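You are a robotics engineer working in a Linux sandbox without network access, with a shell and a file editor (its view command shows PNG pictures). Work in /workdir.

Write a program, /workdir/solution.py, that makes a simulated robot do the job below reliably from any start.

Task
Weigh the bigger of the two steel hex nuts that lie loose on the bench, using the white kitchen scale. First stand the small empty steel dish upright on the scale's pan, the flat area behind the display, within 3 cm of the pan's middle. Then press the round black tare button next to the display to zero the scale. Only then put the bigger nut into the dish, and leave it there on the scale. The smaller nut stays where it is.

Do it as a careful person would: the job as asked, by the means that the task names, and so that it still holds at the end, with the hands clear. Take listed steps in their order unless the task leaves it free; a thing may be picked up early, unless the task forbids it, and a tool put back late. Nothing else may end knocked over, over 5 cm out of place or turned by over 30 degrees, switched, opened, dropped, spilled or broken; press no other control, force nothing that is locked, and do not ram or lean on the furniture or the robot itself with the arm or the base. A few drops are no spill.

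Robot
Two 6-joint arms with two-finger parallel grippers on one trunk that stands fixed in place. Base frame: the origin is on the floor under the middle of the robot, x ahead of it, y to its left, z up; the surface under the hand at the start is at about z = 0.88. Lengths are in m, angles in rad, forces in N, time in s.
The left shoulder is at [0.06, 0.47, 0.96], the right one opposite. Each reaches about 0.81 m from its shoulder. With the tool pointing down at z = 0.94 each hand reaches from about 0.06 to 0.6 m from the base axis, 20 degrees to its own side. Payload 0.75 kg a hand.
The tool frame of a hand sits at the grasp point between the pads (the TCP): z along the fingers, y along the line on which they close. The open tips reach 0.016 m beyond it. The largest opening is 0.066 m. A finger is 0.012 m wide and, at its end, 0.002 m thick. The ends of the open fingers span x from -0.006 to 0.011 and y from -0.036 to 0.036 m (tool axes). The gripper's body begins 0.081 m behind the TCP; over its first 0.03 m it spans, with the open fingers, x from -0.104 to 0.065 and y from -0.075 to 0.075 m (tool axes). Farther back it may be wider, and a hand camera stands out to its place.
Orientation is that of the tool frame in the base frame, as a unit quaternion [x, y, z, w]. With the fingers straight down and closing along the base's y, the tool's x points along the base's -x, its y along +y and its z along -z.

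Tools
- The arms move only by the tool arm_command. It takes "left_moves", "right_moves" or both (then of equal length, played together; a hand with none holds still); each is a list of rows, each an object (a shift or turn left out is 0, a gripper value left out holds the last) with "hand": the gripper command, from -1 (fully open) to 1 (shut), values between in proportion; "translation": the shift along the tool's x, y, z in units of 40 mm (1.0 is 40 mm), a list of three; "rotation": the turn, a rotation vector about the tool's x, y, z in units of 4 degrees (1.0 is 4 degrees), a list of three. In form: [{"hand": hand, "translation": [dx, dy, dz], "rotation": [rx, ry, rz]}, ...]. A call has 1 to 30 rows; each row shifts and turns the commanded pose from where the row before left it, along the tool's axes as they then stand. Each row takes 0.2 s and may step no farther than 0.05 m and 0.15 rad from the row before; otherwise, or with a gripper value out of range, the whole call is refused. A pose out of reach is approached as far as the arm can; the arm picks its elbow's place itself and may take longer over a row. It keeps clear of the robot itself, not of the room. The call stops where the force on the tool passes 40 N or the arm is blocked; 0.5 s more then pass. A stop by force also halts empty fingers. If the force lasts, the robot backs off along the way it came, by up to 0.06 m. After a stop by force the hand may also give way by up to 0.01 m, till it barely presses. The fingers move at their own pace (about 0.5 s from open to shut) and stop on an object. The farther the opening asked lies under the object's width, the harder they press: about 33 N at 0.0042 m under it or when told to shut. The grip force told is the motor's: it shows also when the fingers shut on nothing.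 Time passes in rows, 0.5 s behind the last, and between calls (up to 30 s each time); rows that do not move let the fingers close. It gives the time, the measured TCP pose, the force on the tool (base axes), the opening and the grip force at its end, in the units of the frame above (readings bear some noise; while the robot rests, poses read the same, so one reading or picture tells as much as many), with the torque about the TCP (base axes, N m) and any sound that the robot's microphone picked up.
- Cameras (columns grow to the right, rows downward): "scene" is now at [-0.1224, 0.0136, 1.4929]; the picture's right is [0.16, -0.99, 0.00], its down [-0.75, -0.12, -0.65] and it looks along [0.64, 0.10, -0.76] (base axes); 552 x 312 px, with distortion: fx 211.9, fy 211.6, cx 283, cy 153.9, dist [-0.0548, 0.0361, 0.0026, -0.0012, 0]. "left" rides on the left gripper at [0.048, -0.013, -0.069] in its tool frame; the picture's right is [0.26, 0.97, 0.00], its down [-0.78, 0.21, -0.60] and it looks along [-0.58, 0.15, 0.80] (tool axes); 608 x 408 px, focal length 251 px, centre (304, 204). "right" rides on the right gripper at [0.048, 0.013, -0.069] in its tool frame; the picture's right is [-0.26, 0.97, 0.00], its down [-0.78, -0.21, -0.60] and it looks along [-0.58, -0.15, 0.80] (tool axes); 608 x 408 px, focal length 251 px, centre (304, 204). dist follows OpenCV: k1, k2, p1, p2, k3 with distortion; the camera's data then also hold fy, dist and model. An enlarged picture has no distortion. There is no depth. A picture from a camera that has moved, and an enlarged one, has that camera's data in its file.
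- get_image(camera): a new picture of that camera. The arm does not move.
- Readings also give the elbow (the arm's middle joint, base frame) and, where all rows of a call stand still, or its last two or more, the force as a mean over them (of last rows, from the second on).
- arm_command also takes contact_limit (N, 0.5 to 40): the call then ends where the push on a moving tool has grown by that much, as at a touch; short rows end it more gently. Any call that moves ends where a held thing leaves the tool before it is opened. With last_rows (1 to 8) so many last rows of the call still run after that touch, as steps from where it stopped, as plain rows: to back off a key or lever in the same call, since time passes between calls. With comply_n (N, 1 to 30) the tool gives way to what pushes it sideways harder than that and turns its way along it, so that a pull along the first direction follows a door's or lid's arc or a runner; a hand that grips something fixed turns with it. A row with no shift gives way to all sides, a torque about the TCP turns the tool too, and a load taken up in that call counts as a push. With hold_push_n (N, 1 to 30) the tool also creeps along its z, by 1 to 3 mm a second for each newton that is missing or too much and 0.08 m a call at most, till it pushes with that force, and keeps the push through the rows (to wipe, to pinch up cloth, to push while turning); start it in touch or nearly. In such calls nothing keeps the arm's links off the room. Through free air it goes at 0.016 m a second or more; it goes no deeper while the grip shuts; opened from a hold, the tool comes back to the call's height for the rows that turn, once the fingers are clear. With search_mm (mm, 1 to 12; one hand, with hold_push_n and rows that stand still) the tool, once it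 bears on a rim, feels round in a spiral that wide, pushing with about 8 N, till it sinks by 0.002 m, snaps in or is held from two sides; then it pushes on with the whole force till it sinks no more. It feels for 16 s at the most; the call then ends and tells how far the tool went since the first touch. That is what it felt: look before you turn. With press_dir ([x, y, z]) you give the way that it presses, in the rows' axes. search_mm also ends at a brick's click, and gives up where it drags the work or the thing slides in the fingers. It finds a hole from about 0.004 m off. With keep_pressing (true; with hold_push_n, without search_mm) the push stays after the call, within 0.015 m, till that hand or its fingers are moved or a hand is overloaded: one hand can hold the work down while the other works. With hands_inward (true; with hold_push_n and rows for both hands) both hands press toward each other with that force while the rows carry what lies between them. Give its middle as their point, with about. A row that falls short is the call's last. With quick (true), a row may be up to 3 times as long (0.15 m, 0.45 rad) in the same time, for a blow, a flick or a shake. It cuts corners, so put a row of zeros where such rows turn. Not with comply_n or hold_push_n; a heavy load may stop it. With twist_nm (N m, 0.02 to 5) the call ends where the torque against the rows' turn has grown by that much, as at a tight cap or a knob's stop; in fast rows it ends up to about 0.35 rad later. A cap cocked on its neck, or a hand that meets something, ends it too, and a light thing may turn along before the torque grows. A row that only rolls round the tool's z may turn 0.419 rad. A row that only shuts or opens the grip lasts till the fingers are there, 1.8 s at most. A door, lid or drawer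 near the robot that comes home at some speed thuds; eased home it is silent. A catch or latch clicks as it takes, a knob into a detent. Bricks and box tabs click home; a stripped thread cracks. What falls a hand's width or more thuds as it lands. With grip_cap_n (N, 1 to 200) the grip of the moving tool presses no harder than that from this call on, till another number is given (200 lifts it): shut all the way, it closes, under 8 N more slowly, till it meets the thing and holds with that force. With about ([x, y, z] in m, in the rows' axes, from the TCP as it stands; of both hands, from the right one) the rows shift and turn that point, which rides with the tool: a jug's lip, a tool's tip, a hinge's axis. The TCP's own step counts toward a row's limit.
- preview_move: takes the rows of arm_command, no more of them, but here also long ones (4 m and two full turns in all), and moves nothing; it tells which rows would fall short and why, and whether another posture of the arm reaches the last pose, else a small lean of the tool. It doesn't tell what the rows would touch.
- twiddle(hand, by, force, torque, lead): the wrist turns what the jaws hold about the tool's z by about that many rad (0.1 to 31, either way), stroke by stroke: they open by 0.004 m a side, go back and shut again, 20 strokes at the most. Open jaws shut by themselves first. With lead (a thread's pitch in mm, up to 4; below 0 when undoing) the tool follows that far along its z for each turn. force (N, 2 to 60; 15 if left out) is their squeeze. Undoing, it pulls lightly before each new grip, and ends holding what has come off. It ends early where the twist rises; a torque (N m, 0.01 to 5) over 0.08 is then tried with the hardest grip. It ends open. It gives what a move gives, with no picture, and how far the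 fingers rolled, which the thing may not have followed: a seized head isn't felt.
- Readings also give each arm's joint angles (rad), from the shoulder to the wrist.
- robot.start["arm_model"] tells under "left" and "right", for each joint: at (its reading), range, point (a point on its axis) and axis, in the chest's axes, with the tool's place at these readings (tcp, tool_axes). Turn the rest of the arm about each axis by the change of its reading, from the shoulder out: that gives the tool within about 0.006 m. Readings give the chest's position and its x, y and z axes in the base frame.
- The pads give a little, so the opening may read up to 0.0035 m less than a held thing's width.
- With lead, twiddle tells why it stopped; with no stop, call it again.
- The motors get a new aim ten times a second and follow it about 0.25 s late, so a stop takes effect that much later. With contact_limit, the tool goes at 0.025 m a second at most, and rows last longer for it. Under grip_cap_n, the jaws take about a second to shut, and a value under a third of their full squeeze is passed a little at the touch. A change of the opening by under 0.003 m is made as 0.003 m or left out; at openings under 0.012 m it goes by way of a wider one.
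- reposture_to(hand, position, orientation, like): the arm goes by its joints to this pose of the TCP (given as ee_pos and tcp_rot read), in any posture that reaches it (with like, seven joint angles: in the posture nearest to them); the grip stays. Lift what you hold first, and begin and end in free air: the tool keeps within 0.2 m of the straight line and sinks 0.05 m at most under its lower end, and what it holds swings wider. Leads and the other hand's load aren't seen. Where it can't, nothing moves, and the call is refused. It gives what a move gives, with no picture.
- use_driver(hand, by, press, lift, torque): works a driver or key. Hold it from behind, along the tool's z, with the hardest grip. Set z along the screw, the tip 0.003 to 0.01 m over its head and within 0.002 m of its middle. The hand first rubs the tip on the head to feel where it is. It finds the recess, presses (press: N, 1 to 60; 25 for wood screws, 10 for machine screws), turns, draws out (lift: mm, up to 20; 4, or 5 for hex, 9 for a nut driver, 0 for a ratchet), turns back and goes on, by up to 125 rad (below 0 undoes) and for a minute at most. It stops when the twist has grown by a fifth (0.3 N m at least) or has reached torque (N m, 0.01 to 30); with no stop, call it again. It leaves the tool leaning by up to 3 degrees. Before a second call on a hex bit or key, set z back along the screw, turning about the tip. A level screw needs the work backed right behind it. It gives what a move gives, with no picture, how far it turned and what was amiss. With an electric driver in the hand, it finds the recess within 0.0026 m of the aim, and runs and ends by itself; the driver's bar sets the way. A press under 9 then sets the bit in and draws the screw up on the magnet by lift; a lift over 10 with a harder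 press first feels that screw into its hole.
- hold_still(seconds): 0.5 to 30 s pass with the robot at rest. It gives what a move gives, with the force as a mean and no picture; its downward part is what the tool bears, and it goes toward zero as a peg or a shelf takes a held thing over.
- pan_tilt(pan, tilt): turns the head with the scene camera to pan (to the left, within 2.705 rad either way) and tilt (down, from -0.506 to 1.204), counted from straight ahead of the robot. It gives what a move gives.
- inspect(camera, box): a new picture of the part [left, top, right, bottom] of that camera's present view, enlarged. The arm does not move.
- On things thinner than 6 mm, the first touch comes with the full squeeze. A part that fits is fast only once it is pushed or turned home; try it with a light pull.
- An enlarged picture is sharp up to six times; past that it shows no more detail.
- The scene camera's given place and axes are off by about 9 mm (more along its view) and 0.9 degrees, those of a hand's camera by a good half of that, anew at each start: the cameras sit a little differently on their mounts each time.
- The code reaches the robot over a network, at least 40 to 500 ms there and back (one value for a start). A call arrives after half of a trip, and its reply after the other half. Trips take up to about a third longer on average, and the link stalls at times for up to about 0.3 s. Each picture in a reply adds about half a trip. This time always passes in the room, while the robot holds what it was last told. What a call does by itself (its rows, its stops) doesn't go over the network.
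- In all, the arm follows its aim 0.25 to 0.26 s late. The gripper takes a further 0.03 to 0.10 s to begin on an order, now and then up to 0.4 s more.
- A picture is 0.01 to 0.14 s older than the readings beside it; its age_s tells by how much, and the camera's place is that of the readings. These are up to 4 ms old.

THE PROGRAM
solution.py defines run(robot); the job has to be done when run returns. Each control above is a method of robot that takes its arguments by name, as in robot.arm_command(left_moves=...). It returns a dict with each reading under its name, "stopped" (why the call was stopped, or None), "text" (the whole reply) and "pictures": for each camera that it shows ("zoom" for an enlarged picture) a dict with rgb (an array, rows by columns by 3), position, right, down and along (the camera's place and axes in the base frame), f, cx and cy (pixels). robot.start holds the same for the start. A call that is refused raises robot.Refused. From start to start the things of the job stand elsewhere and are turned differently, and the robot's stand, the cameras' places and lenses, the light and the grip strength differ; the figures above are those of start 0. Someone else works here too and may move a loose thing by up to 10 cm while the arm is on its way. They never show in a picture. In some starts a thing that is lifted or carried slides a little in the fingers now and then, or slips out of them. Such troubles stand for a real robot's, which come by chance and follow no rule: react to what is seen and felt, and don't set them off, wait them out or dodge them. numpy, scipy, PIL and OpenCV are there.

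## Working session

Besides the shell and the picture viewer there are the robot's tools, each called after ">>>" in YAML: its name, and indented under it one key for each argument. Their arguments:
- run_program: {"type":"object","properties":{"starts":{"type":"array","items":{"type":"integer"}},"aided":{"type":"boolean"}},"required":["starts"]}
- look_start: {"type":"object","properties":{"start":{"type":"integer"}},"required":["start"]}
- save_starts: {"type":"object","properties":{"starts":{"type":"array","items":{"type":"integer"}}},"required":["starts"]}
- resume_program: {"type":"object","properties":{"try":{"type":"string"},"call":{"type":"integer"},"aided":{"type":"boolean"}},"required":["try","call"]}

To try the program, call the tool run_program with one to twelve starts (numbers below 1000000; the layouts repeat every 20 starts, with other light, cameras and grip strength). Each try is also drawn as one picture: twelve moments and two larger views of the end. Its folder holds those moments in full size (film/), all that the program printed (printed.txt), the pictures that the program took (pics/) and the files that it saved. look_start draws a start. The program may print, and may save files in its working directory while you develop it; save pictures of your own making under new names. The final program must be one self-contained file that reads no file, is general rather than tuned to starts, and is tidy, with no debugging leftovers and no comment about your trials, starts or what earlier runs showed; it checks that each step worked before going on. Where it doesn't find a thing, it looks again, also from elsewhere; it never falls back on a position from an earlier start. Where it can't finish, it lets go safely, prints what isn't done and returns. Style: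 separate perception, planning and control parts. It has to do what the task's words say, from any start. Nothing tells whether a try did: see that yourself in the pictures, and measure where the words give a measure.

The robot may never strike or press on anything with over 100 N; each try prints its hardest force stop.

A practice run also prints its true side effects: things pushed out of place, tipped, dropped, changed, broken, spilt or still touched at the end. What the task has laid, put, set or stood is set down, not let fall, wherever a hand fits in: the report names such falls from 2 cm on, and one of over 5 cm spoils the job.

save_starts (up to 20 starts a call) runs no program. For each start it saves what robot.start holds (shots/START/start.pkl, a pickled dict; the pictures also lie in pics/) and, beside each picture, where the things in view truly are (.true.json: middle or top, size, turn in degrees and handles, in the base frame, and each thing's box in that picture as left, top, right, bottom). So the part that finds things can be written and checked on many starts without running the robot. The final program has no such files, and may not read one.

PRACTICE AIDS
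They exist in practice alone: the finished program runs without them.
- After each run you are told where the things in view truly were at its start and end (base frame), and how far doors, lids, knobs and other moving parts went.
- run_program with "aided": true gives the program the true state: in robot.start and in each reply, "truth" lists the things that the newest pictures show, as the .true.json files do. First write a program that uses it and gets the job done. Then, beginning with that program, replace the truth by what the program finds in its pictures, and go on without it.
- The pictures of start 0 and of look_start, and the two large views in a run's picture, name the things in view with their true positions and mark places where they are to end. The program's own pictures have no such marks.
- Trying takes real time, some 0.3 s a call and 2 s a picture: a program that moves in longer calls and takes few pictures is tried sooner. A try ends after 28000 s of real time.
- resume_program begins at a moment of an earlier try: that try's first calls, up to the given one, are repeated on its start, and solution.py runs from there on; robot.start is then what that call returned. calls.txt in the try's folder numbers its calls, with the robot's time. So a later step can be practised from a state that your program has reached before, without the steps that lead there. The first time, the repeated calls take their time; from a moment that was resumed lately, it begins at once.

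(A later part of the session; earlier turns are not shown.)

```bash
cd /workdir && wc -l solution.py && sed -n 1,420p solution.py
```

```text
1492 solution.py
"""Weigh the bigger hex nut: dish onto the scale's pan, tare, nut into the dish.

The head camera finds the things and maps the bench's grain. Each hand camera is calibrated on
its own fingertips and located on that map, which corrects the arm's readings; the last
millimetres come from the outline of the thing itself. Lengths are in m, angles in rad.
"""
import math
from dataclasses import dataclass, replace

import cv2
import numpy as np
from scipy.optimize import least_squares
from scipy.spatial.transform import Rotation

DEG = math.pi / 180
UP = np.array([0.0, 0.0, 1.0])
BENCH_Z = 0.88

# The scale's own frame lies in the middle of its top, x from the display towards the pan.
SCALE_HALF = np.array([0.110, 0.085])
SCALE_Z = BENCH_Z + 0.018
SCALE_PLATE = 0.004
PAN = np.array([0.018, 0.0, 0.0])
BUTTON = np.array([-0.086, -0.055, 0.003])
BUTTON_RADIUS = 0.009
DISPLAY = np.array([-0.085, 0.0, 0.0])
DISPLAY_HALF = np.array([0.012, 0.030])

DISH_RADIUS = 0.0477
DISH_FOOT = 0.038
DISH_HEIGHT = 0.036
DISH_WALL = 0.0015
DISH_FLOOR = 0.0035
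DISH_SLOPE = 12.5 * DEG

# The hex nuts' widths across the flats, and the hole's share of that.
BIG_WIDTH, SMALL_WIDTH = 0.0264, 0.0166
HOLE = 0.43

# The fingertips in the tool frame: far corner, width, and the run of the far edge.
TIP_Z = 0.015
TIP_X = 0.0005
TIP_WIDTH = 0.0105
TIP_MIDDLE = np.array([TIP_X + TIP_WIDTH / 2, 0.0, TIP_Z])
TIP_CORNER = np.array([TIP_X + TIP_WIDTH, 0.0, TIP_Z])
FINGER_EDGE = np.array([-0.3615, 0.1, -1.0])
MAX_OPENING = 0.066
EMPTY = 0.0006


class Trouble(Exception):
    """A step did not work; the job looks at the bench again and goes on from what it sees."""


# ==================================================================================== geometry

def turn(vector):
    return Rotation.from_rotvec(np.asarray(vector, float)).as_matrix()


def rotation_vector(matrix):
    return Rotation.from_matrix(matrix).as_rotvec()


def unit(vectors):
    return vectors / np.linalg.norm(vectors, axis=-1, keepdims=True)


def heading(angle):
    return np.stack([np.cos(angle), np.sin(angle), np.zeros_like(angle)], -1)


def flat_distance(a, b):
    return float(np.linalg.norm((np.asarray(a) - b)[:2]))


@dataclass
class Pose:
    p: np.ndarray
    R: np.ndarray

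    def __matmul__(self, other):
        if isinstance(other, Pose):
            return Pose(self @ other.p, self.R @ other.R)
        return np.asarray(other) @ self.R.T + self.p

    def inverse(self):
        return Pose(-self.R.T @ self.p, self.R.T)

    def nudged(self, change):
        """Shifted by change[:3] and turned about its own origin by change[3:], in outer axes."""
        return Pose(self.p + change[:3], turn(change[3:]) @ self.R)

    def shifted(self, shift):
        return Pose(self.p + shift, self.R)

    def lifted(self, height):
        return self.shifted(height * UP)

    def change_to(self, other):
        return np.r_[other.p - self.p, rotation_vector(other.R @ self.R.T)]


def pose_of(change):
    return Pose(change[:3], turn(change[3:6]))


def upright(position, yaw=0.0):
    return Pose(np.array(position, float), turn(UP * yaw))


def yaw_of(pose):
    return math.atan2(pose.R[1, 0], pose.R[0, 0])


def lean_of(pose):
    return math.acos(min(pose.R[2, 2], 1.0))


def wrapped(angle):
    return (angle + math.pi) % (2 * math.pi) - math.pi


class Outline:
    """Points on a thing's edges with the edges' directions, so that outside lies to the right."""

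    def __init__(self, points, tangents):
        self.points, self.tangents = np.asarray(points, float), np.asarray(tangents, float)

    def __add__(self, other):
        return Outline(np.vstack([self.points, other.points]),
                       np.vstack([self.tangents, other.tangents]))

    def __len__(self):
        return len(self.points)

    def placed(self, pose):
        return Outline(pose @ self.points, self.tangents @ pose.R.T)

    def flipped(self):
        return Outline(self.points, -self.tangents)

    @staticmethod
    def line(a, b, count, margin=0.0):
        along = np.linspace(margin, 1 - margin, count)[:, None]
        return Outline(a + along * (b - a), np.tile(unit(b - a), (count, 1)))

    @staticmethod
    def circle(radius, count, centre=0.0):
        angles = np.arange(count) * 2 * math.pi / count
        return Outline(centre + radius * heading(angles), heading(angles + math.pi / 2))

    @staticmethod
    def polygon(corners, count, margin):
        sides = [Outline.line(a, b, count, margin)
                 for a, b in zip(corners, np.roll(corners, -1, 0))]
        return sum(sides[1:], sides[0])

    @staticmethod
    def rectangle(half, count, margin, centre=0.0):
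        signs = np.array([[1, -1, 0], [1, 1, 0], [-1, 1, 0], [-1, -1, 0]])
        return Outline.polygon(centre + signs * np.r_[half, 0], count, margin)


@dataclass
class Grid:
    """A raster over the bench: rows run along x, columns along y."""
    origin: np.ndarray
    step: float
    shape: tuple

    @staticmethod
    def around(centre, half, step):
        half = np.broadcast_to(half, 2)
        return Grid(np.asarray(centre)[:2] - half, step, tuple((2 * half / step).astype(int) + 1))

    def with_step(self, step):
        return Grid(self.origin, step, tuple(int(n * self.step / step) for n in self.shape))

    def up_to(self, x, step):
        """The part that lies nearer than x, with another step."""
        rows = int((x - self.origin[0]) / step)
        return Grid(self.origin, step, (rows, self.with_step(step).shape[1]))

    def middle(self, z):
        return self.place(np.divide(self.shape, 2), z)

    def pixels(self, points):
        return ((points[..., :2] - self.origin) / self.step)[..., ::-1]

    def place(self, cells, z):
        xy = self.origin + np.asarray(cells, float) * self.step
        return np.concatenate([xy, np.full(xy.shape[:-1] + (1,), z)], -1)

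    def points(self, z):
        return self.place(np.moveaxis(np.indices(self.shape), 0, -1), z)


# ================================================================================== perception

def sample(image, pixels):
    pixels = np.clip(pixels, -1e4, 1e4).astype(np.float32)
    return cv2.remap(image, pixels[..., 0], pixels[..., 1], cv2.INTER_LINEAR,
                     borderMode=cv2.BORDER_REPLICATE)


def blur(image, sigma):
    return cv2.GaussianBlur(image, (0, 0), sigma)


def disc(radius):
    return cv2.getStructuringElement(cv2.MORPH_ELLIPSE, (2 * radius + 1,) * 2)


@dataclass
class View:
    """An undistorted picture and its camera; clear marks the pixels that nothing hides, and
    doubt is the covariance of the camera's pose."""
    rgb: np.ndarray
    pose: Pose
    f: float
    centre: np.ndarray
    clear: np.ndarray
    doubt: np.ndarray = None

    @staticmethod
    def of(picture):
        axes = np.column_stack([picture[axis] for axis in ("right", "down", "along")])
        pose = Pose(np.array(picture["position"], float), Rotation.from_matrix(axes).as_matrix())
        rgb = blur(picture["rgb"].astype(np.float32), 0.6)
        centre = np.array([picture["cx"], picture["cy"]]) - 0.5
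        return View(rgb, pose, picture["f"], centre, np.ones(rgb.shape[:2], np.float32))

    def project(self, points):
        local = (points - self.pose.p) @ self.pose.R
        return self.centre + self.f * local[..., :2] / np.maximum(local[..., 2:], 1e-4)

    def on_level(self, pixels, z):
        flat = (np.asarray(pixels) - self.centre) / self.f
        rays = np.concatenate([flat, np.ones_like(flat[..., :1])], -1) @ self.pose.R.T
        return self.pose.p + rays * (z - self.pose.p[2]) / rays[..., 2:]

    def shows(self, pixels):
        inside = np.all((pixels > 1) & (pixels < np.array(self.rgb.shape[1::-1]) - 2), -1)
        return inside & (sample(self.clear, pixels.reshape(-1, *pixels.shape[-2:])) > 0.99
                         ).reshape(inside.shape)

    def colours(self, points):
        """The picture's colours at a raster of points in the room, and which of them it shows."""
        pixels = self.project(points)
        return sample(self.rgb, pixels), self.shows(pixels)

    def pixels_per_m(self, point):
        return self.f / ((point - self.pose.p) @ self.pose.R[:, 2])

    def without(self, *things):
        """The same view with what lies behind these things masked; each is given by points."""
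        hidden = np.zeros(self.clear.shape, np.uint8)
        for points in things:
            hull = cv2.convexHull(np.clip(self.project(points), -1e4, 1e4).astype(np.int32))
            cv2.fillConvexPoly(hidden, hull, 1)
        return replace(self, clear=self.clear * (cv2.dilate(hidden, disc(4)) == 0))

    def without_dark(self):
        """The same view with the robot's own black parts masked."""
        level = self.rgb.max(2)
        dark = (level < 0.42 * np.percentile(level, 80)).astype(np.uint8)
        _, labels, stats, _ = cv2.connectedComponentsWithStats(dark)
        big = (stats[:, cv2.CC_STAT_AREA] > 0.02 * dark.size)[labels] & (dark > 0)
        hidden = cv2.dilate(big.astype(np.uint8), disc(3))
        return replace(self, clear=self.clear * (hidden == 0))


def warmth(rgb):
    """About 0.7 on wood and near zero on steel and white, in any light."""
    return np.log((rgb[..., 0] + 4) / (rgb[..., 2] + 4))


def in_picture(view, outline):
    """The pixels of an outline's points, and its directions and outward normals there."""
    pixels = view.project(outline.points)
    along = unit(view.project(outline.points + 1e-4 * outline.tangents) - pixels)
    return pixels, along, along[:, ::-1] * [-1, 1]


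def find_edges(view, outline, reach, signed):
    """The strongest edge within reach pixels of each outline point, across the outline.

    With signed, only edges count that are brighter in blue on the inside.
    Returns the edges' pixels, the outline's outward normals and the edges' contrasts.
    """
    pixels, along, normals = in_picture(view, outline)
    offsets = np.arange(-reach - 1, reach + 1.01, 0.5)
    across = pixels[:, None] + offsets[:, None] * normals[:, None]
    profile = sum(sample(view.rgb, across + k * along[:, None]) for k in (-1, 0, 1)) / 3
    step = (profile[:, :-2] - profile[:, 2:]) / (profile[:, :-2] + profile[:, 2:] + 20).mean(
        -1, keepdims=True) * 2
    contrast = step[..., 2] if signed else np.linalg.norm(step, axis=-1) / math.sqrt(3)
    shown = view.shows(across)
    contrast = np.where(shown[:, :-2] & shown[:, 2:], contrast, 0)
    offsets = offsets[1:-1]
    best = 1 + np.argmax(contrast[:, 1:-1] * (1 - 0.3 * (offsets[1:-1] / reach) ** 2), 1)
    before, peak, after = (contrast[np.arange(len(best)), best + k] for k in (-1, 0, 1))
    fine = np.clip(0.5 * (after - before) / np.maximum(2 * peak - before - after, 1e-6), -1, 1)
    found = pixels + (offsets[best] + 0.5 * fine)[:, None] * normals
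    return found, normals, np.where(view.shows(pixels), np.maximum(peak, 1e-6), 0)


@dataclass
class Fit:
    """A fitted change with its covariance; shown is the share of the outline that is in view,
    and support the share of that which lies on edges."""
    change: np.ndarray
    covariance: np.ndarray
    shown: float
    support: float


def variances(spread):
    return np.diag(np.square(spread))


def fit_outline(model, covariance, reaches, signed=False, faintest=0.025):
    """Finds the change of a model's numbers that lays its outline on a picture's edges.

    model(change) gives the view and the outline; covariance says how far the numbers may be off.
    """
    spread = np.linalg.cholesky(covariance)
    scaled, identity = np.zeros(len(spread)), np.eye(len(spread))

    def misses(values):
        view, outline = model(spread @ values)
        return np.sum((view.project(outline.points) - found) * normals, 1)

    for reach in reaches:
        found, normals, contrast = find_edges(*model(spread @ scaled), reach, signed)
        usable = contrast > faintest
        for tolerance in np.array([0.6, 0.3, 0.2]) * reach:
            miss = misses(scaled)
            slopes = np.column_stack([(misses(scaled + 0.01 * axis) - miss) / 0.01
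                                      for axis in identity])
            weights = usable / (1 + (miss / tolerance) ** 2) ** 2 / max(tolerance, 1.0) ** 2
            left = np.linalg.inv(slopes.T @ (weights[:, None] * slopes) + identity)
            scaled = scaled - left @ (slopes.T @ (weights * miss) + scaled)
    on_edge = usable & (np.abs(misses(scaled)) < 0.5 * reaches[-1])
    shown = contrast > 0
    return Fit(spread @ scaled, spread @ left @ spread.T, shown.mean(),
               on_edge.sum() / max(shown.sum(), 1))


# ---------------------------------------------------------------- the fingers and the bench map

def finger_outlines(opening):
    """The far corners of the two fingertips, and the edges that meet there."""
    tips, outlines = np.array([[TIP_X, side * opening / 2, TIP_Z] for side in (-1, 1)]), []
    for side, tip in zip((-1, 1), tips):
        edges = (Outline.line(tip + [TIP_WIDTH, 0, 0], tip, 10, 0.2)
                 + Outline.line(tip, tip + 0.014 * FINGER_EDGE * [1, side, 1], 14, 0.1))
        outlines.append(edges if side < 0 else edges.flipped())
    return tips, outlines


def calibrate_on_fingers(view, opening):
    """The hand camera's true pose in the tool frame, or None; the view holds its nominal one."""
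    tips, fingers = finger_outlines(opening)
    dark = (1 - view.rgb.max(2) / (0.7 * np.percentile(view.rgb.max(2), 75))).clip(0, 0.5) * 2
    shifts = np.moveaxis(np.mgrid[-50:51, -50:51], 0, -1)
    corners = []
    for finger, tip in zip(fingers, tips):
        pixels, _, normals = in_picture(view, finger)
        score = sum(sample(dark, shifts + outside) - sample(dark, shifts + inside)
                    for outside, inside in zip(pixels + 3 * normals, pixels - 3 * normals))
        corners.append(view.project(tip) + shifts.reshape(-1, 2)[np.argmax(blur(score, 1.5))])
    shift = least_squares(lambda s: (view.project(tips - s) - corners).ravel(),
                          np.zeros(3), x_scale=0.01).x
    rough = view.pose.shifted(shift)
    fit = fit_outline(lambda c: (replace(view, pose=rough.nudged(c)), fingers[0] + fingers[1]),
                      variances([0.003] * 3 + [0.6 * DEG] * 3), (5, 3, 2),
                      signed=True, faintest=0.1)
    good = fit.support > 0.85 and np.linalg.norm(shift) < 0.03
    return rough.nudged(fit.change) if good else None


def top_down(views, grid, z):
    """The level z as seen from straight above, pieced together from views, and where it shows."""
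    points = grid.points(z)
    image, shown = np.zeros(grid.shape + (3,), np.float32), np.zeros(grid.shape, bool)
    for view in views:
        colours, here = view.colours(points)
        new = here & ~shown
        if (here & shown).sum() > 200:
            colours = colours * np.median(image[here & shown] / (colours[here & shown] + 1e-3), 0)
        image[new] = colours[new]
        shown |= here
    return image, shown


def wooden(image, shown):
    warm = warmth(blur(image, 1.0))
    bright = image[..., 0] > 0.3 * np.percentile(image[shown][:, 0], 75)
    other = shown & ~((warm > 0.45 * np.percentile(warm[shown], 70)) & bright)
    return shown & (cv2.morphologyEx(other.astype(np.uint8), cv2.MORPH_OPEN, disc(2)) == 0)


class BenchMap:
    """The knots and scratches of the bench, by which a hand camera finds its own pose."""
    PATCH, FEWEST = 9, 7

    def __init__(self, views, grid):
        self.grid = grid
        self.grain, self.usable = self._grain(views)

    def _grain(self, views):
        image, shown = top_down(views, self.grid, BENCH_Z)
        if shown.sum() < 1000:
            return np.zeros(self.grid.shape, np.float32), np.zeros(self.grid.shape, bool)
        wood = cv2.erode(wooden(image, shown).astype(np.uint8), disc(2)).astype(np.float32)
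        level = np.log(image[..., 1] + 10) * wood
        fine, coarse = (blur(level, s) / (blur(wood, s) + 1e-4) for s in (1.0, 4.0))
        usable = cv2.erode(wood, disc(self.PATCH - 3), borderValue=0) > 0
```

```bash
cd /workdir && sed -n 420,900p solution.py
```

```text
        usable = cv2.erode(wood, disc(self.PATCH - 3), borderValue=0) > 0
        return (np.tanh((fine - coarse) / 0.08) * wood).astype(np.float32), usable

    def _matches(self, view, search):
        """Marks on the bench, and the pixels at which the view shows them."""
        grain, usable = self._grain([view])
        distances = np.linalg.norm(self.grid.points(BENCH_Z) - view.pose.p, axis=-1)
        near = distances < 2.2 * (view.pose.p[2] - BENCH_Z) + 0.03
        marks = np.where(usable & near & self.usable, cv2.cornerMinEigenVal(grain, 9), 0)
        cells = np.argwhere((marks == cv2.dilate(marks, disc(6))) & (marks > 0))
        cells = cells[np.argsort(-marks[tuple(cells.T)])][:150]
        size, wide = self.PATCH, self.PATCH + search
        grain, known = np.pad(grain, size), np.pad(self.grain, wide)
        on_map, in_view = [], []
        for row, col in cells:
            score = cv2.matchTemplate(known[row:row + 2 * wide + 1, col:col + 2 * wide + 1],
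                                      grain[row:row + 2 * size + 1, col:col + 2 * size + 1],
                                      cv2.TM_CCOEFF_NORMED)
            r, c = np.unravel_index(np.argmax(score), score.shape)
            if score[r, c] > 0.6 and 0 < r < 2 * search and 0 < c < 2 * search:
                fine = [0.5 * (s[2] - s[0]) / max(2 * s[1] - s[0] - s[2], 1e-6)
                        for s in (score[r - 1:r + 2, c], score[r, c - 1:c + 2])]
                on_map.append(np.array([row + r, col + c]) - search + fine)
                in_view.append((row, col))
        return (self.grid.place(np.reshape(on_map, (-1, 2)), BENCH_Z),
                view.project(self.grid.place(np.reshape(in_view, (-1, 2)), BENCH_Z)))

    def _consensus(self, view, points, pixels):
        """Those of the matches that agree on one pose of the camera."""
        if len(points) < self.FEWEST:
            return points, pixels
        lens = np.array([[view.f, 0, view.centre[0]], [0, view.f, view.centre[1]], [0, 0, 1]])
        found, _, _, agree = cv2.solvePnPRansac(
            points, pixels, lens, None, iterationsCount=1500, reprojectionError=2.5,
            confidence=0.9999, flags=cv2.SOLVEPNP_AP3P)
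        agree = agree.ravel() if found else []
        return points[agree], pixels[agree]

    def locate(self, view):
        """The view with its camera's pose corrected, or None if it shows too few known marks."""
        spread, guess, scaled = np.linalg.cholesky(view.doubt), view.pose, np.zeros(6)
        shift, tilt = np.sqrt(np.diag(view.doubt)).reshape(2, 3).max(1)
        first = 3.5 * (shift + tilt * (guess.p[2] - BENCH_Z)) / self.grid.step
        for search in (int(np.clip(first, 10, 36)), 8, 3):
            points, pixels = self._consensus(view, *self._matches(view, search))
            if len(points) < self.FEWEST:
                return None

            def misses(values):
                trial = replace(view, pose=guess.nudged(spread @ values))
                return np.r_[(trial.project(points) - pixels).ravel() / 1.2, values]

            fit = least_squares(misses, scaled, loss="soft_l1", f_scale=1.5)
            scaled = fit.x
            view = replace(view, pose=guess.nudged(spread @ scaled))
        doubt = spread @ np.linalg.inv(fit.jac.T @ fit.jac) @ spread.T
        return replace(view, doubt=doubt) if np.abs(scaled).max() < 4 else None


# ------------------------------------------------------------------------------------- the scale

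def scale_outline(scale, eye):
    """The scale's edges, display and button as seen from eye, with white on the inside."""
    edges = Outline.rectangle(SCALE_HALF, 24, 0.13)
    facing = np.sum(np.cross(edges.tangents, UP) * (scale.inverse() @ eye - edges.points), 1) > 0
    edges.points[facing, 2] -= SCALE_PLATE
    panel = (Outline.rectangle(DISPLAY_HALF, 6, 0.15, DISPLAY)
             + Outline.circle(BUTTON_RADIUS, 12, BUTTON * [1, 1, 0.6]))
    return (edges + panel.flipped()).placed(scale)


def find_scale(views, area):
    """A rough pose of the white slab of the scale's size, or None."""
    grid = area.with_step(0.002)
    image, shown = top_down(views, grid, SCALE_Z)
    bright = image[..., 2] > 0.72 * np.percentile(image[shown][:, 2], 97)
    white = shown & bright & (warmth(image) < 0.3)
    white = cv2.morphologyEx(white.astype(np.uint8), cv2.MORPH_OPEN, disc(2))
    contours = cv2.findContours(white, cv2.RETR_EXTERNAL, cv2.CHAIN_APPROX_NONE)[0]
    for contour in sorted(contours, key=cv2.contourArea, reverse=True):
        corners = grid.place(cv2.boxPoints(cv2.minAreaRect(contour))[:, ::-1], SCALE_Z)
        short, long = sorted((corners[1] - corners[0], corners[2] - corners[1]), key=np.linalg.norm)
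        if np.abs(np.linalg.norm([long, short], axis=1) - 2 * SCALE_HALF).max() > 0.03:
            continue
        button = Grid.around(BUTTON, 0.012, 0.002).points(0)
        return min((upright(corners.mean(0), math.atan2(way[1], way[0])) for way in (long, -long)),
                   key=lambda pose: sample(image[..., 2], grid.pixels(pose @ button)).min())
    return None


def fit_scale(view, scale, mount_spread):
    """The scale's pose refined on a view, and the camera's offset on its mount; or None."""
    def changed(change):
        moved = upright(scale.p + [change[6], change[7], 0], yaw_of(scale) + change[8])
        return moved, pose_of(change)

    def model(change):
        moved, mount = changed(change)
        return replace(view, pose=view.pose @ mount), scale_outline(moved, view.pose.p)

    fit = fit_outline(model, variances(np.r_[mount_spread, 0.05, 0.05, 0.1]),
                      (14, 8, 4, 3, 2, 2), signed=True)
    return changed(fit.change) if fit.shown > 0.5 and fit.support > 0.6 else None


def locate_on_scale(view, scale):
    """The view with its camera's pose corrected by the scale's outline, or None."""
    outline = scale_outline(scale, view.pose.p)
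    fit = fit_outline(lambda change: (replace(view, pose=view.pose.nudged(change)), outline),
                      view.doubt, (14, 8, 4, 3, 3), signed=True)
    if fit.shown < 0.06 or fit.support < 0.6:
        return None
    return replace(view, pose=view.pose.nudged(fit.change), doubt=fit.covariance)


def read_display(view, scale):
    """True if the display shows zero, False for another weight, None if it can't be read."""
    grid = Grid.around(DISPLAY, DISPLAY_HALF - 0.0005, 0.00025)
    colours, shown = view.colours(scale @ grid.points(0))
    if not shown.all():
        return None
    level = colours[::-1, ::-1, 1]
    ink = (level < 0.55 * np.median(level)).astype(np.uint8)
    _, labels, stats, _ = cv2.connectedComponentsWithStats(ink)
    glyphs = sorted((k for k in range(1, len(stats)) if stats[k, cv2.CC_STAT_AREA] > 60),
                    key=lambda k: stats[k, cv2.CC_STAT_LEFT])
    if len(glyphs) < 2:
        return None
    left, top, width, height, _ = stats[glyphs[0]]
    digit = labels[top:top + height, left:left + width] == glyphs[0]
    hollow = not digit[height // 3:2 * height // 3, width // 2].any()
    closed = digit[height // 2, :width // 2].any() and digit[height // 2, width // 2:].any()
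    return bool(len(glyphs) == 2 and width < height and hollow and closed)


# ------------------------------------------------------------------------- the dish and the nuts

UPRIGHT = 4 * DEG
LEANING_DOUBT = [0.005, 0.005, 0.005, 5 * DEG, 5 * DEG, 10 * DEG]
FEWEST_PIXELS = 14


@dataclass(frozen=True)
class Shape:
    """A steel thing, in a frame that lies in the middle of its top.

    Where edges may be hidden, faces holds the normals of the two faces that meet at each point.
    """
    name: str
    radius: float
    height: float
    edges: Outline
    edge_width: float
    yaws: tuple
    least_support: float
    faces: np.ndarray = None

    def hull(self, pose):
        ring = Outline.circle(self.radius, 16).points
        return pose @ np.vstack([ring, ring - self.height * UP])

    def outline(self, pose, eye):
        """The edges that show from eye, in the thing's own frame."""
        if self.faces is None:
            return self.edges
        shown = (self.faces @ unit(pose.inverse() @ eye)).max(1) > 0.15
        return Outline(self.edges.points[shown], self.edges.tangents[shown])


def hex_nut(name, width):
    """A nut whose y runs across two flats."""
    radius = width / math.sqrt(3)
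    corners = radius * heading(np.arange(6) * 60 * DEG)
    edges = Outline.polygon(corners, 7, 0.16) + Outline.polygon(HOLE * corners, 3, 0.25)
    return Shape(name, radius, 0.5 * width, edges, 0.0, tuple(np.arange(6) * 10 * DEG), 0.75)


def with_all_edges(nut):
    """The same nut for poses in which it does not lie flat."""
    lines, faces, down = [], [], -nut.height * UP
    for angle in np.arange(6) * 60 * DEG:
        a, b, flat, next_flat = heading(angle + np.array([0, 60, 30, 90]) * DEG)
        a, b = nut.radius * a, nut.radius * b
        for start, end, count, meeting in (
                (a, b, 6, (flat, UP)), (a + down, b + down, 6, (flat, -UP)),
                (b, b + down, 6, (flat, next_flat)), (HOLE * a, HOLE * b, 3, (UP, UP)),
                (HOLE * a + down, HOLE * b + down, 3, (-UP, -UP))):
            lines.append(Outline.line(start, end, count, 0.2))
            faces += [meeting] * count
    return replace(nut, edges=sum(lines[1:], lines[0]), faces=np.array(faces),
                   least_support=0.62)


BIG_NUT = hex_nut("bigger nut", BIG_WIDTH)
NUT_ON_STEEL = replace(BIG_NUT, least_support=0.52)
TIPPED_NUT = with_all_edges(BIG_NUT)
SMALL_NUT = hex_nut("smaller nut", SMALL_WIDTH)
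DISH = Shape("dish", DISH_RADIUS, DISH_HEIGHT, Outline.circle(DISH_RADIUS - DISH_WALL / 2, 96),
             0.0024, (0.0,), 0.66)


def edge_field(image, shown):
    """Edge directions as doubled angles, each with a length that saturates at 1."""
    level = np.log(image + 10)
    along_x, along_y = (cv2.Sobel(level, cv2.CV_32F, *order, scale=1 / 8)
                        for order in ((0, 1), (1, 0)))
    xx, yy, xy = ((a * b).mean(2) for a, b in
                  ((along_x, along_x), (along_y, along_y), (along_x, along_y)))
    weight = cv2.erode(shown.astype(np.float32), disc(2)) / (xx + yy + 0.02 ** 2)
    return (xx - yy) * weight, 2 * xy * weight


def outline_scores(field, grid, points, tangents):
    """How well an outline lies on the field's edges, for each place of its middle."""
    cells = np.rint(points[:, :2] / grid.step).astype(int)
    size = np.abs(cells).max()
    across = 2 * np.arctan2(tangents[:, 1], tangents[:, 0]) + math.pi
    score = 0
    for part, weights in zip(field, (np.cos(across), np.sin(across))):
        kernel = np.zeros((2 * size + 1,) * 2, np.float32)
        np.add.at(kernel, tuple((cells + size).T), weights / len(cells))
        score = score + cv2.filter2D(part, -1, kernel, borderType=cv2.BORDER_CONSTANT)
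    return score


def candidates(views, area, shape, poses):
    """Scores and poses for the places where the views show the shape in one of these poses.

    The poses are of equal height, and are shifted over the area at that height.
    """
    z, view = poses[0].p[2], views[0]
    grid = area.with_step(max(0.001, shape.radius / 30))
    field = edge_field(*top_down(views, grid, z))
    scores = []
    for pose in poses:
        edges = shape.outline(pose, view.pose.p).placed(pose)
        points, ahead = (view.on_level(view.project(edges.points + step * edges.tangents), z)
                         for step in (0, 1e-4))
        scores.append(outline_scores(field, grid, points - pose.p, ahead - points))
    best, which = np.max(scores, 0), np.argmax(scores, 0)
    cells = np.argwhere((best == cv2.dilate(best, disc(8))) & (best > 0.2))
    return [(best[row, col], Pose(grid.place((row, col), z), poses[which[row, col]].R))
            for row, col in cells[np.argsort(-best[tuple(cells.T)])][:3]]


def fit_shape(view, shape, guesses, spread, reach, pivot=None):
    """The shape's pose in a view, or None if it is not within reach (m) of one of the guesses.

    spread says how far it may shift along and turn about the axes of pivot, or its own.
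    """
    scale = view.pixels_per_m(guesses[0].p)
    if scale * shape.radius < FEWEST_PIXELS:
        return None
    first, last = max(reach * scale, 4), max(shape.edge_width * scale, 2)
    reaches = (first, max(first / 2, last + 1), last + 1, last + 1, last)
    best, support = None, shape.least_support
    for guess in guesses:
        axes = pivot or guess
        local, edges = axes.inverse() @ guess, shape.outline(guess, view.pose.p)
        fit = fit_outline(lambda change: (view, edges.placed(axes @ pose_of(change) @ local)),
                          variances(spread), reaches)
        pose = axes @ pose_of(fit.change) @ local
        if fit.shown > 0.2 and fit.support > support:
            best, support = pose, fit.support + 0.03
    return best


def refine(view, shape, rough, height_doubt):
    """A rough pose refined; a thing that leans may be higher, lower or lean otherwise."""
    if lean_of(rough) > UPRIGHT:
        return fit_shape(view, shape, [rough], LEANING_DOUBT, 0.004)
    spread = [0.003, 0.003, height_doubt, 0.3 * DEG, 0.3 * DEG, 10 * DEG]
    return fit_shape(view, shape, [rough], spread, 0.003)


def find_held_dish(view, tool, expected):
    """The pose of the dish in the fingers, in which it may have slid down or swung; or None."""
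    pads = tool @ upright(TIP_MIDDLE * [1, 1, 0.4])
    guesses = [pads @ Pose(slide * UP, turn([0, swing * DEG, 0])) @ pads.inverse() @ expected
               for slide in (0, 0.005, 0.01) for swing in (0, -10, 10)]
    spread = [0.003, 0.001, 0.004, 3 * DEG, 6 * DEG, 3 * DEG]
    return fit_shape(view, DISH, guesses, spread, 0.004, pads)


def dish_floor(dish):
    """The pose of the bigger nut when it lies in the middle of the dish."""
    return upright(dish @ ((DISH_FLOOR + BIG_NUT.height - DISH_HEIGHT) * UP))


def find_near(view, shape, expected, reach):
    """The shape's pose in a close view, within reach (m) of where it is expected; or None."""
    area = Grid.around(expected.p, reach + shape.radius, 0.001)
    for rise in (0, 0.006, -0.006):
        poses = [expected.lifted(rise) @ upright([0, 0, 0], yaw) for yaw in shape.yaws]
        for _, rough in candidates([view], area, shape, poses):
            pose = refine(view, shape, rough, 0.003)
            if pose:
                return pose
    return None


def off_scale(point, scale):
    """How far a point lies outside the scale's edge; below zero over the scale."""
    return float(np.max(np.abs(scale.inverse() @ point)[:2] - SCALE_HALF))


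def resting_places(views, region, shape, scale, base, lean=0.0, ways=(0.0,)):
    """Scores and rough poses of the shape where it rests on the level base, leaning any of ways."""
    z = base + shape.height * math.cos(lean) + min(shape.radius, DISH_FOOT) * math.sin(lean)
    poses = [Pose(region.middle(z), turn(lean * heading(way)) @ turn(UP * yaw))
             for way in ways for yaw in shape.yaws]
    return [(score, pose) for score, pose in candidates(views, region, shape, poses)
            if (off_scale(shape.hull(pose).mean(0), scale) < 0) == (base == SCALE_Z)]


def best_of(places, count):
    ranked = sorted(places, key=lambda place: -place[0])
    return [pose for score, pose in ranked[:count] if score > 0.4]


def likely_places(views, area, shape, scale):
    """Rough poses of the shape on the bench, on the scale or across its edge, best first."""
    round_scale = Grid.around(scale.p, SCALE_HALF[0] + 2.2 * shape.radius, 0.001)
    found = (resting_places(views, round_scale, shape, scale, SCALE_Z)
             + resting_places(views, area, shape, scale, BENCH_Z))
    for lean in (13, 19, 25) if shape is DISH else ():
        found += [(score - 0.1, pose) for score, pose in resting_places(
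            views, round_scale, shape, scale, BENCH_Z, lean * DEG, np.arange(12) * 30 * DEG)]
    return best_of(found, 3)


def changed_places(before, now, area, scale):
    """The spots, the display apart, that look most unlike they did in the views before."""
    grid = area.with_step(0.002)
    (old, was_shown), (new, shown) = (top_down(views, grid, SCALE_Z) for views in (before, now))
    from_display = np.abs(scale.inverse() @ grid.points(SCALE_Z) - DISPLAY)[..., :2]
    display = np.all(from_display < DISPLAY_HALF, -1)
    change = np.log(blur(new, 0.7) + 10) - np.log(blur(old, 0.7) + 10)
    change = np.abs(change - blur(change, 15)).max(2) * (was_shown & shown & ~display)
    density = blur(np.minimum(change, 0.3), 4)
    cells = np.argwhere((density == cv2.dilate(density, disc(8))) & (density > 0.12))
    return grid.place(cells[np.argsort(-density[tuple(cells.T)])][:4], SCALE_Z)


def find_tipped_nut(view, spot, scale):
    """The bigger nut's pose where it stands on its rim or leans at this spot; or None."""
    region, found = Grid.around(spot, 0.045, 0.001), []
    for base in (BENCH_Z, SCALE_Z):
        for lean in (20, 33, 44, 55, 66, 78, 90):
            found += resting_places([view], region, TIPPED_NUT, scale, base, lean * DEG,
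                                    np.arange(24) * 15 * DEG)
    guesses = best_of([(score, pose) for score, pose in found if flat_distance(
        view.on_level(view.project(TIPPED_NUT.hull(pose).mean(0)), spot[2]), spot) < 0.022], 24)
    return fit_shape(view, TIPPED_NUT, guesses, LEANING_DOUBT, 0.003) if guesses else None


@dataclass
class Layout:
    """Where the things were last seen; zero tells what the display showed."""
    scale: Pose
    zero: bool
    dish: Pose
    nut: Pose
    small_nut: Pose

    @property
    def dish_offset(self):
        """How far the dish is from standing upright on the middle of the pan."""
        foot = self.dish.p[2] - DISH_HEIGHT
        stands = lean_of(self.dish) < UPRIGHT and abs(foot - SCALE_Z) < 0.006
        return flat_distance(self.dish.p, self.scale @ PAN) if stands else math.inf

    @property
    def nut_shape(self):
        return BIG_NUT if lean_of(self.nut) < UPRIGHT else TIPPED_NUT

    @property
    def nut_in_dish(self):
        return flat_distance(self.nut.p, self.dish.p) < DISH_RADIUS - 0.01


# ==================================================================================== planning

MOST_STRETCH = 0.975
PITCHES = np.array([0, 8, 16, 24, 32]) * DEG


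class Chain:
    """An arm's kinematics, from the model that the robot gives."""

    def __init__(self, model, chest):
        self.used = [k for k, axis in enumerate(model["axis"]) if np.any(axis)]
        self.rest, axes, points = (np.array(model[key], float)[self.used]
                                   for key in ("at", "axis", "point"))
        self.axes, self.points = unit(axes), points + chest
        self.tool = Pose(np.add(model["tcp"], chest),
                         Rotation.from_matrix(np.transpose(model["tool_axes"])).as_matrix())
        self.shoulder, elbow, wrist = self.points[[1, 2, 4]]
        self.span = np.linalg.norm(elbow - self.shoulder) + np.linalg.norm(wrist - elbow)
        self.wrist = self.tool.inverse() @ wrist

    def forward(self, joints):
        """The tool's pose and its Jacobian."""
        frame, axes, points = Pose(np.zeros(3), np.eye(3)), [], []
        turns = turn(self.axes * (joints - self.rest)[:, None])
        for axis, point, R in zip(self.axes, self.points, turns):
            axes.append(frame.R @ axis)
            points.append(frame @ point)
            frame = frame @ Pose(point - R @ point, R)
        pose = frame @ self.tool
        return pose, np.hstack([np.cross(axes, pose.p - points), axes]).T

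    def solve(self, pose, joints):
        """The joint angles near these that bring the tool as close to the pose as can be."""
        for _ in range(40):
            reached, jacobian = self.forward(joints)
            miss = reached.change_to(pose)
            if np.abs(miss).max() < 1e-5:
                break
            step = np.linalg.solve(jacobian.T @ jacobian + 1e-4 * np.eye(6), jacobian.T @ miss)
            joints = joints + step / max(1, np.abs(step).max() / 0.4)
        return joints

    def stretch(self, pose):
        """The wrist's distance from the shoulder, as a share of the most that the arm gives."""
        return np.linalg.norm(pose @ self.wrist - self.shoulder) / self.span

    def outreach(self, pose):
        return flat_distance(pose @ self.wrist, self.shoulder)

    def within_reach(self, pose):
        """The pose, drawn level towards the shoulder as far as the arm's length needs it."""
        while self.stretch(pose) > MOST_STRETCH:
            pose = pose.shifted(-0.003 * heading(self.bearing(pose.p)))
        return pose

    def bearing(self, point):
        return math.atan2(*(point - self.shoulder)[1::-1])

    def effort(self, pose):
        """How awkward a pose is for the arm: outstretched, or with the wrist turned far."""
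        stretch = self.stretch(pose.lifted(0.05))
        twist = wrapped(facing(pose) - self.bearing(pose.p))
        if stretch > MOST_STRETCH or abs(twist) > 110 * DEG:
            return math.inf
        return (max(stretch - 0.9, 0) / 0.035) ** 2 + (twist / (70 * DEG)) ** 2


def tool_axes(pitch=0.0, roll=0.0):
    """Fingers down and closing along y, their tips swung along x by pitch and along y by roll."""
    return turn([roll, 0, 0]) @ turn([0, -pitch, 0]) @ np.diag([-1.0, 1.0, -1.0])


def facing(tool):
    """The heading that the hand's camera looks towards."""
    return yaw_of(tool) + math.pi


def holds_at(finger_point, point, pitches=PITCHES, roll=0.0, lead=0.0):
    """Poses of the tool in a thing's frame that have finger_point (in its own frame) at point,
    each with its cost. Pitched fingers are moved ahead, so that they are over the point at the
    height lead."""
    holds = []
    for pitch in pitches:
        axes, ahead = tool_axes(pitch, roll), np.array([lead * math.tan(pitch), 0, 0])
        holds.append((Pose(point + ahead - axes @ finger_point, axes), (pitch / (20 * DEG)) ** 2))
    return holds


def dish_holds(depth=0.02):
    """The fingers pinch the sloping wall, this far under the rim."""
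    wall = DISH_RADIUS - DISH_WALL / 2 - depth * math.tan(DISH_SLOPE)
    return [hold for side in (-1, 1) for hold in holds_at(
        TIP_MIDDLE, [0, -side * wall, -depth], roll=side * DISH_SLOPE, lead=0.007)]


def button_holds():
    return holds_at(TIP_CORNER, [-0.003, 0, 0], PITCHES[1:])


def nut_holds(tip_height, offsets):
```

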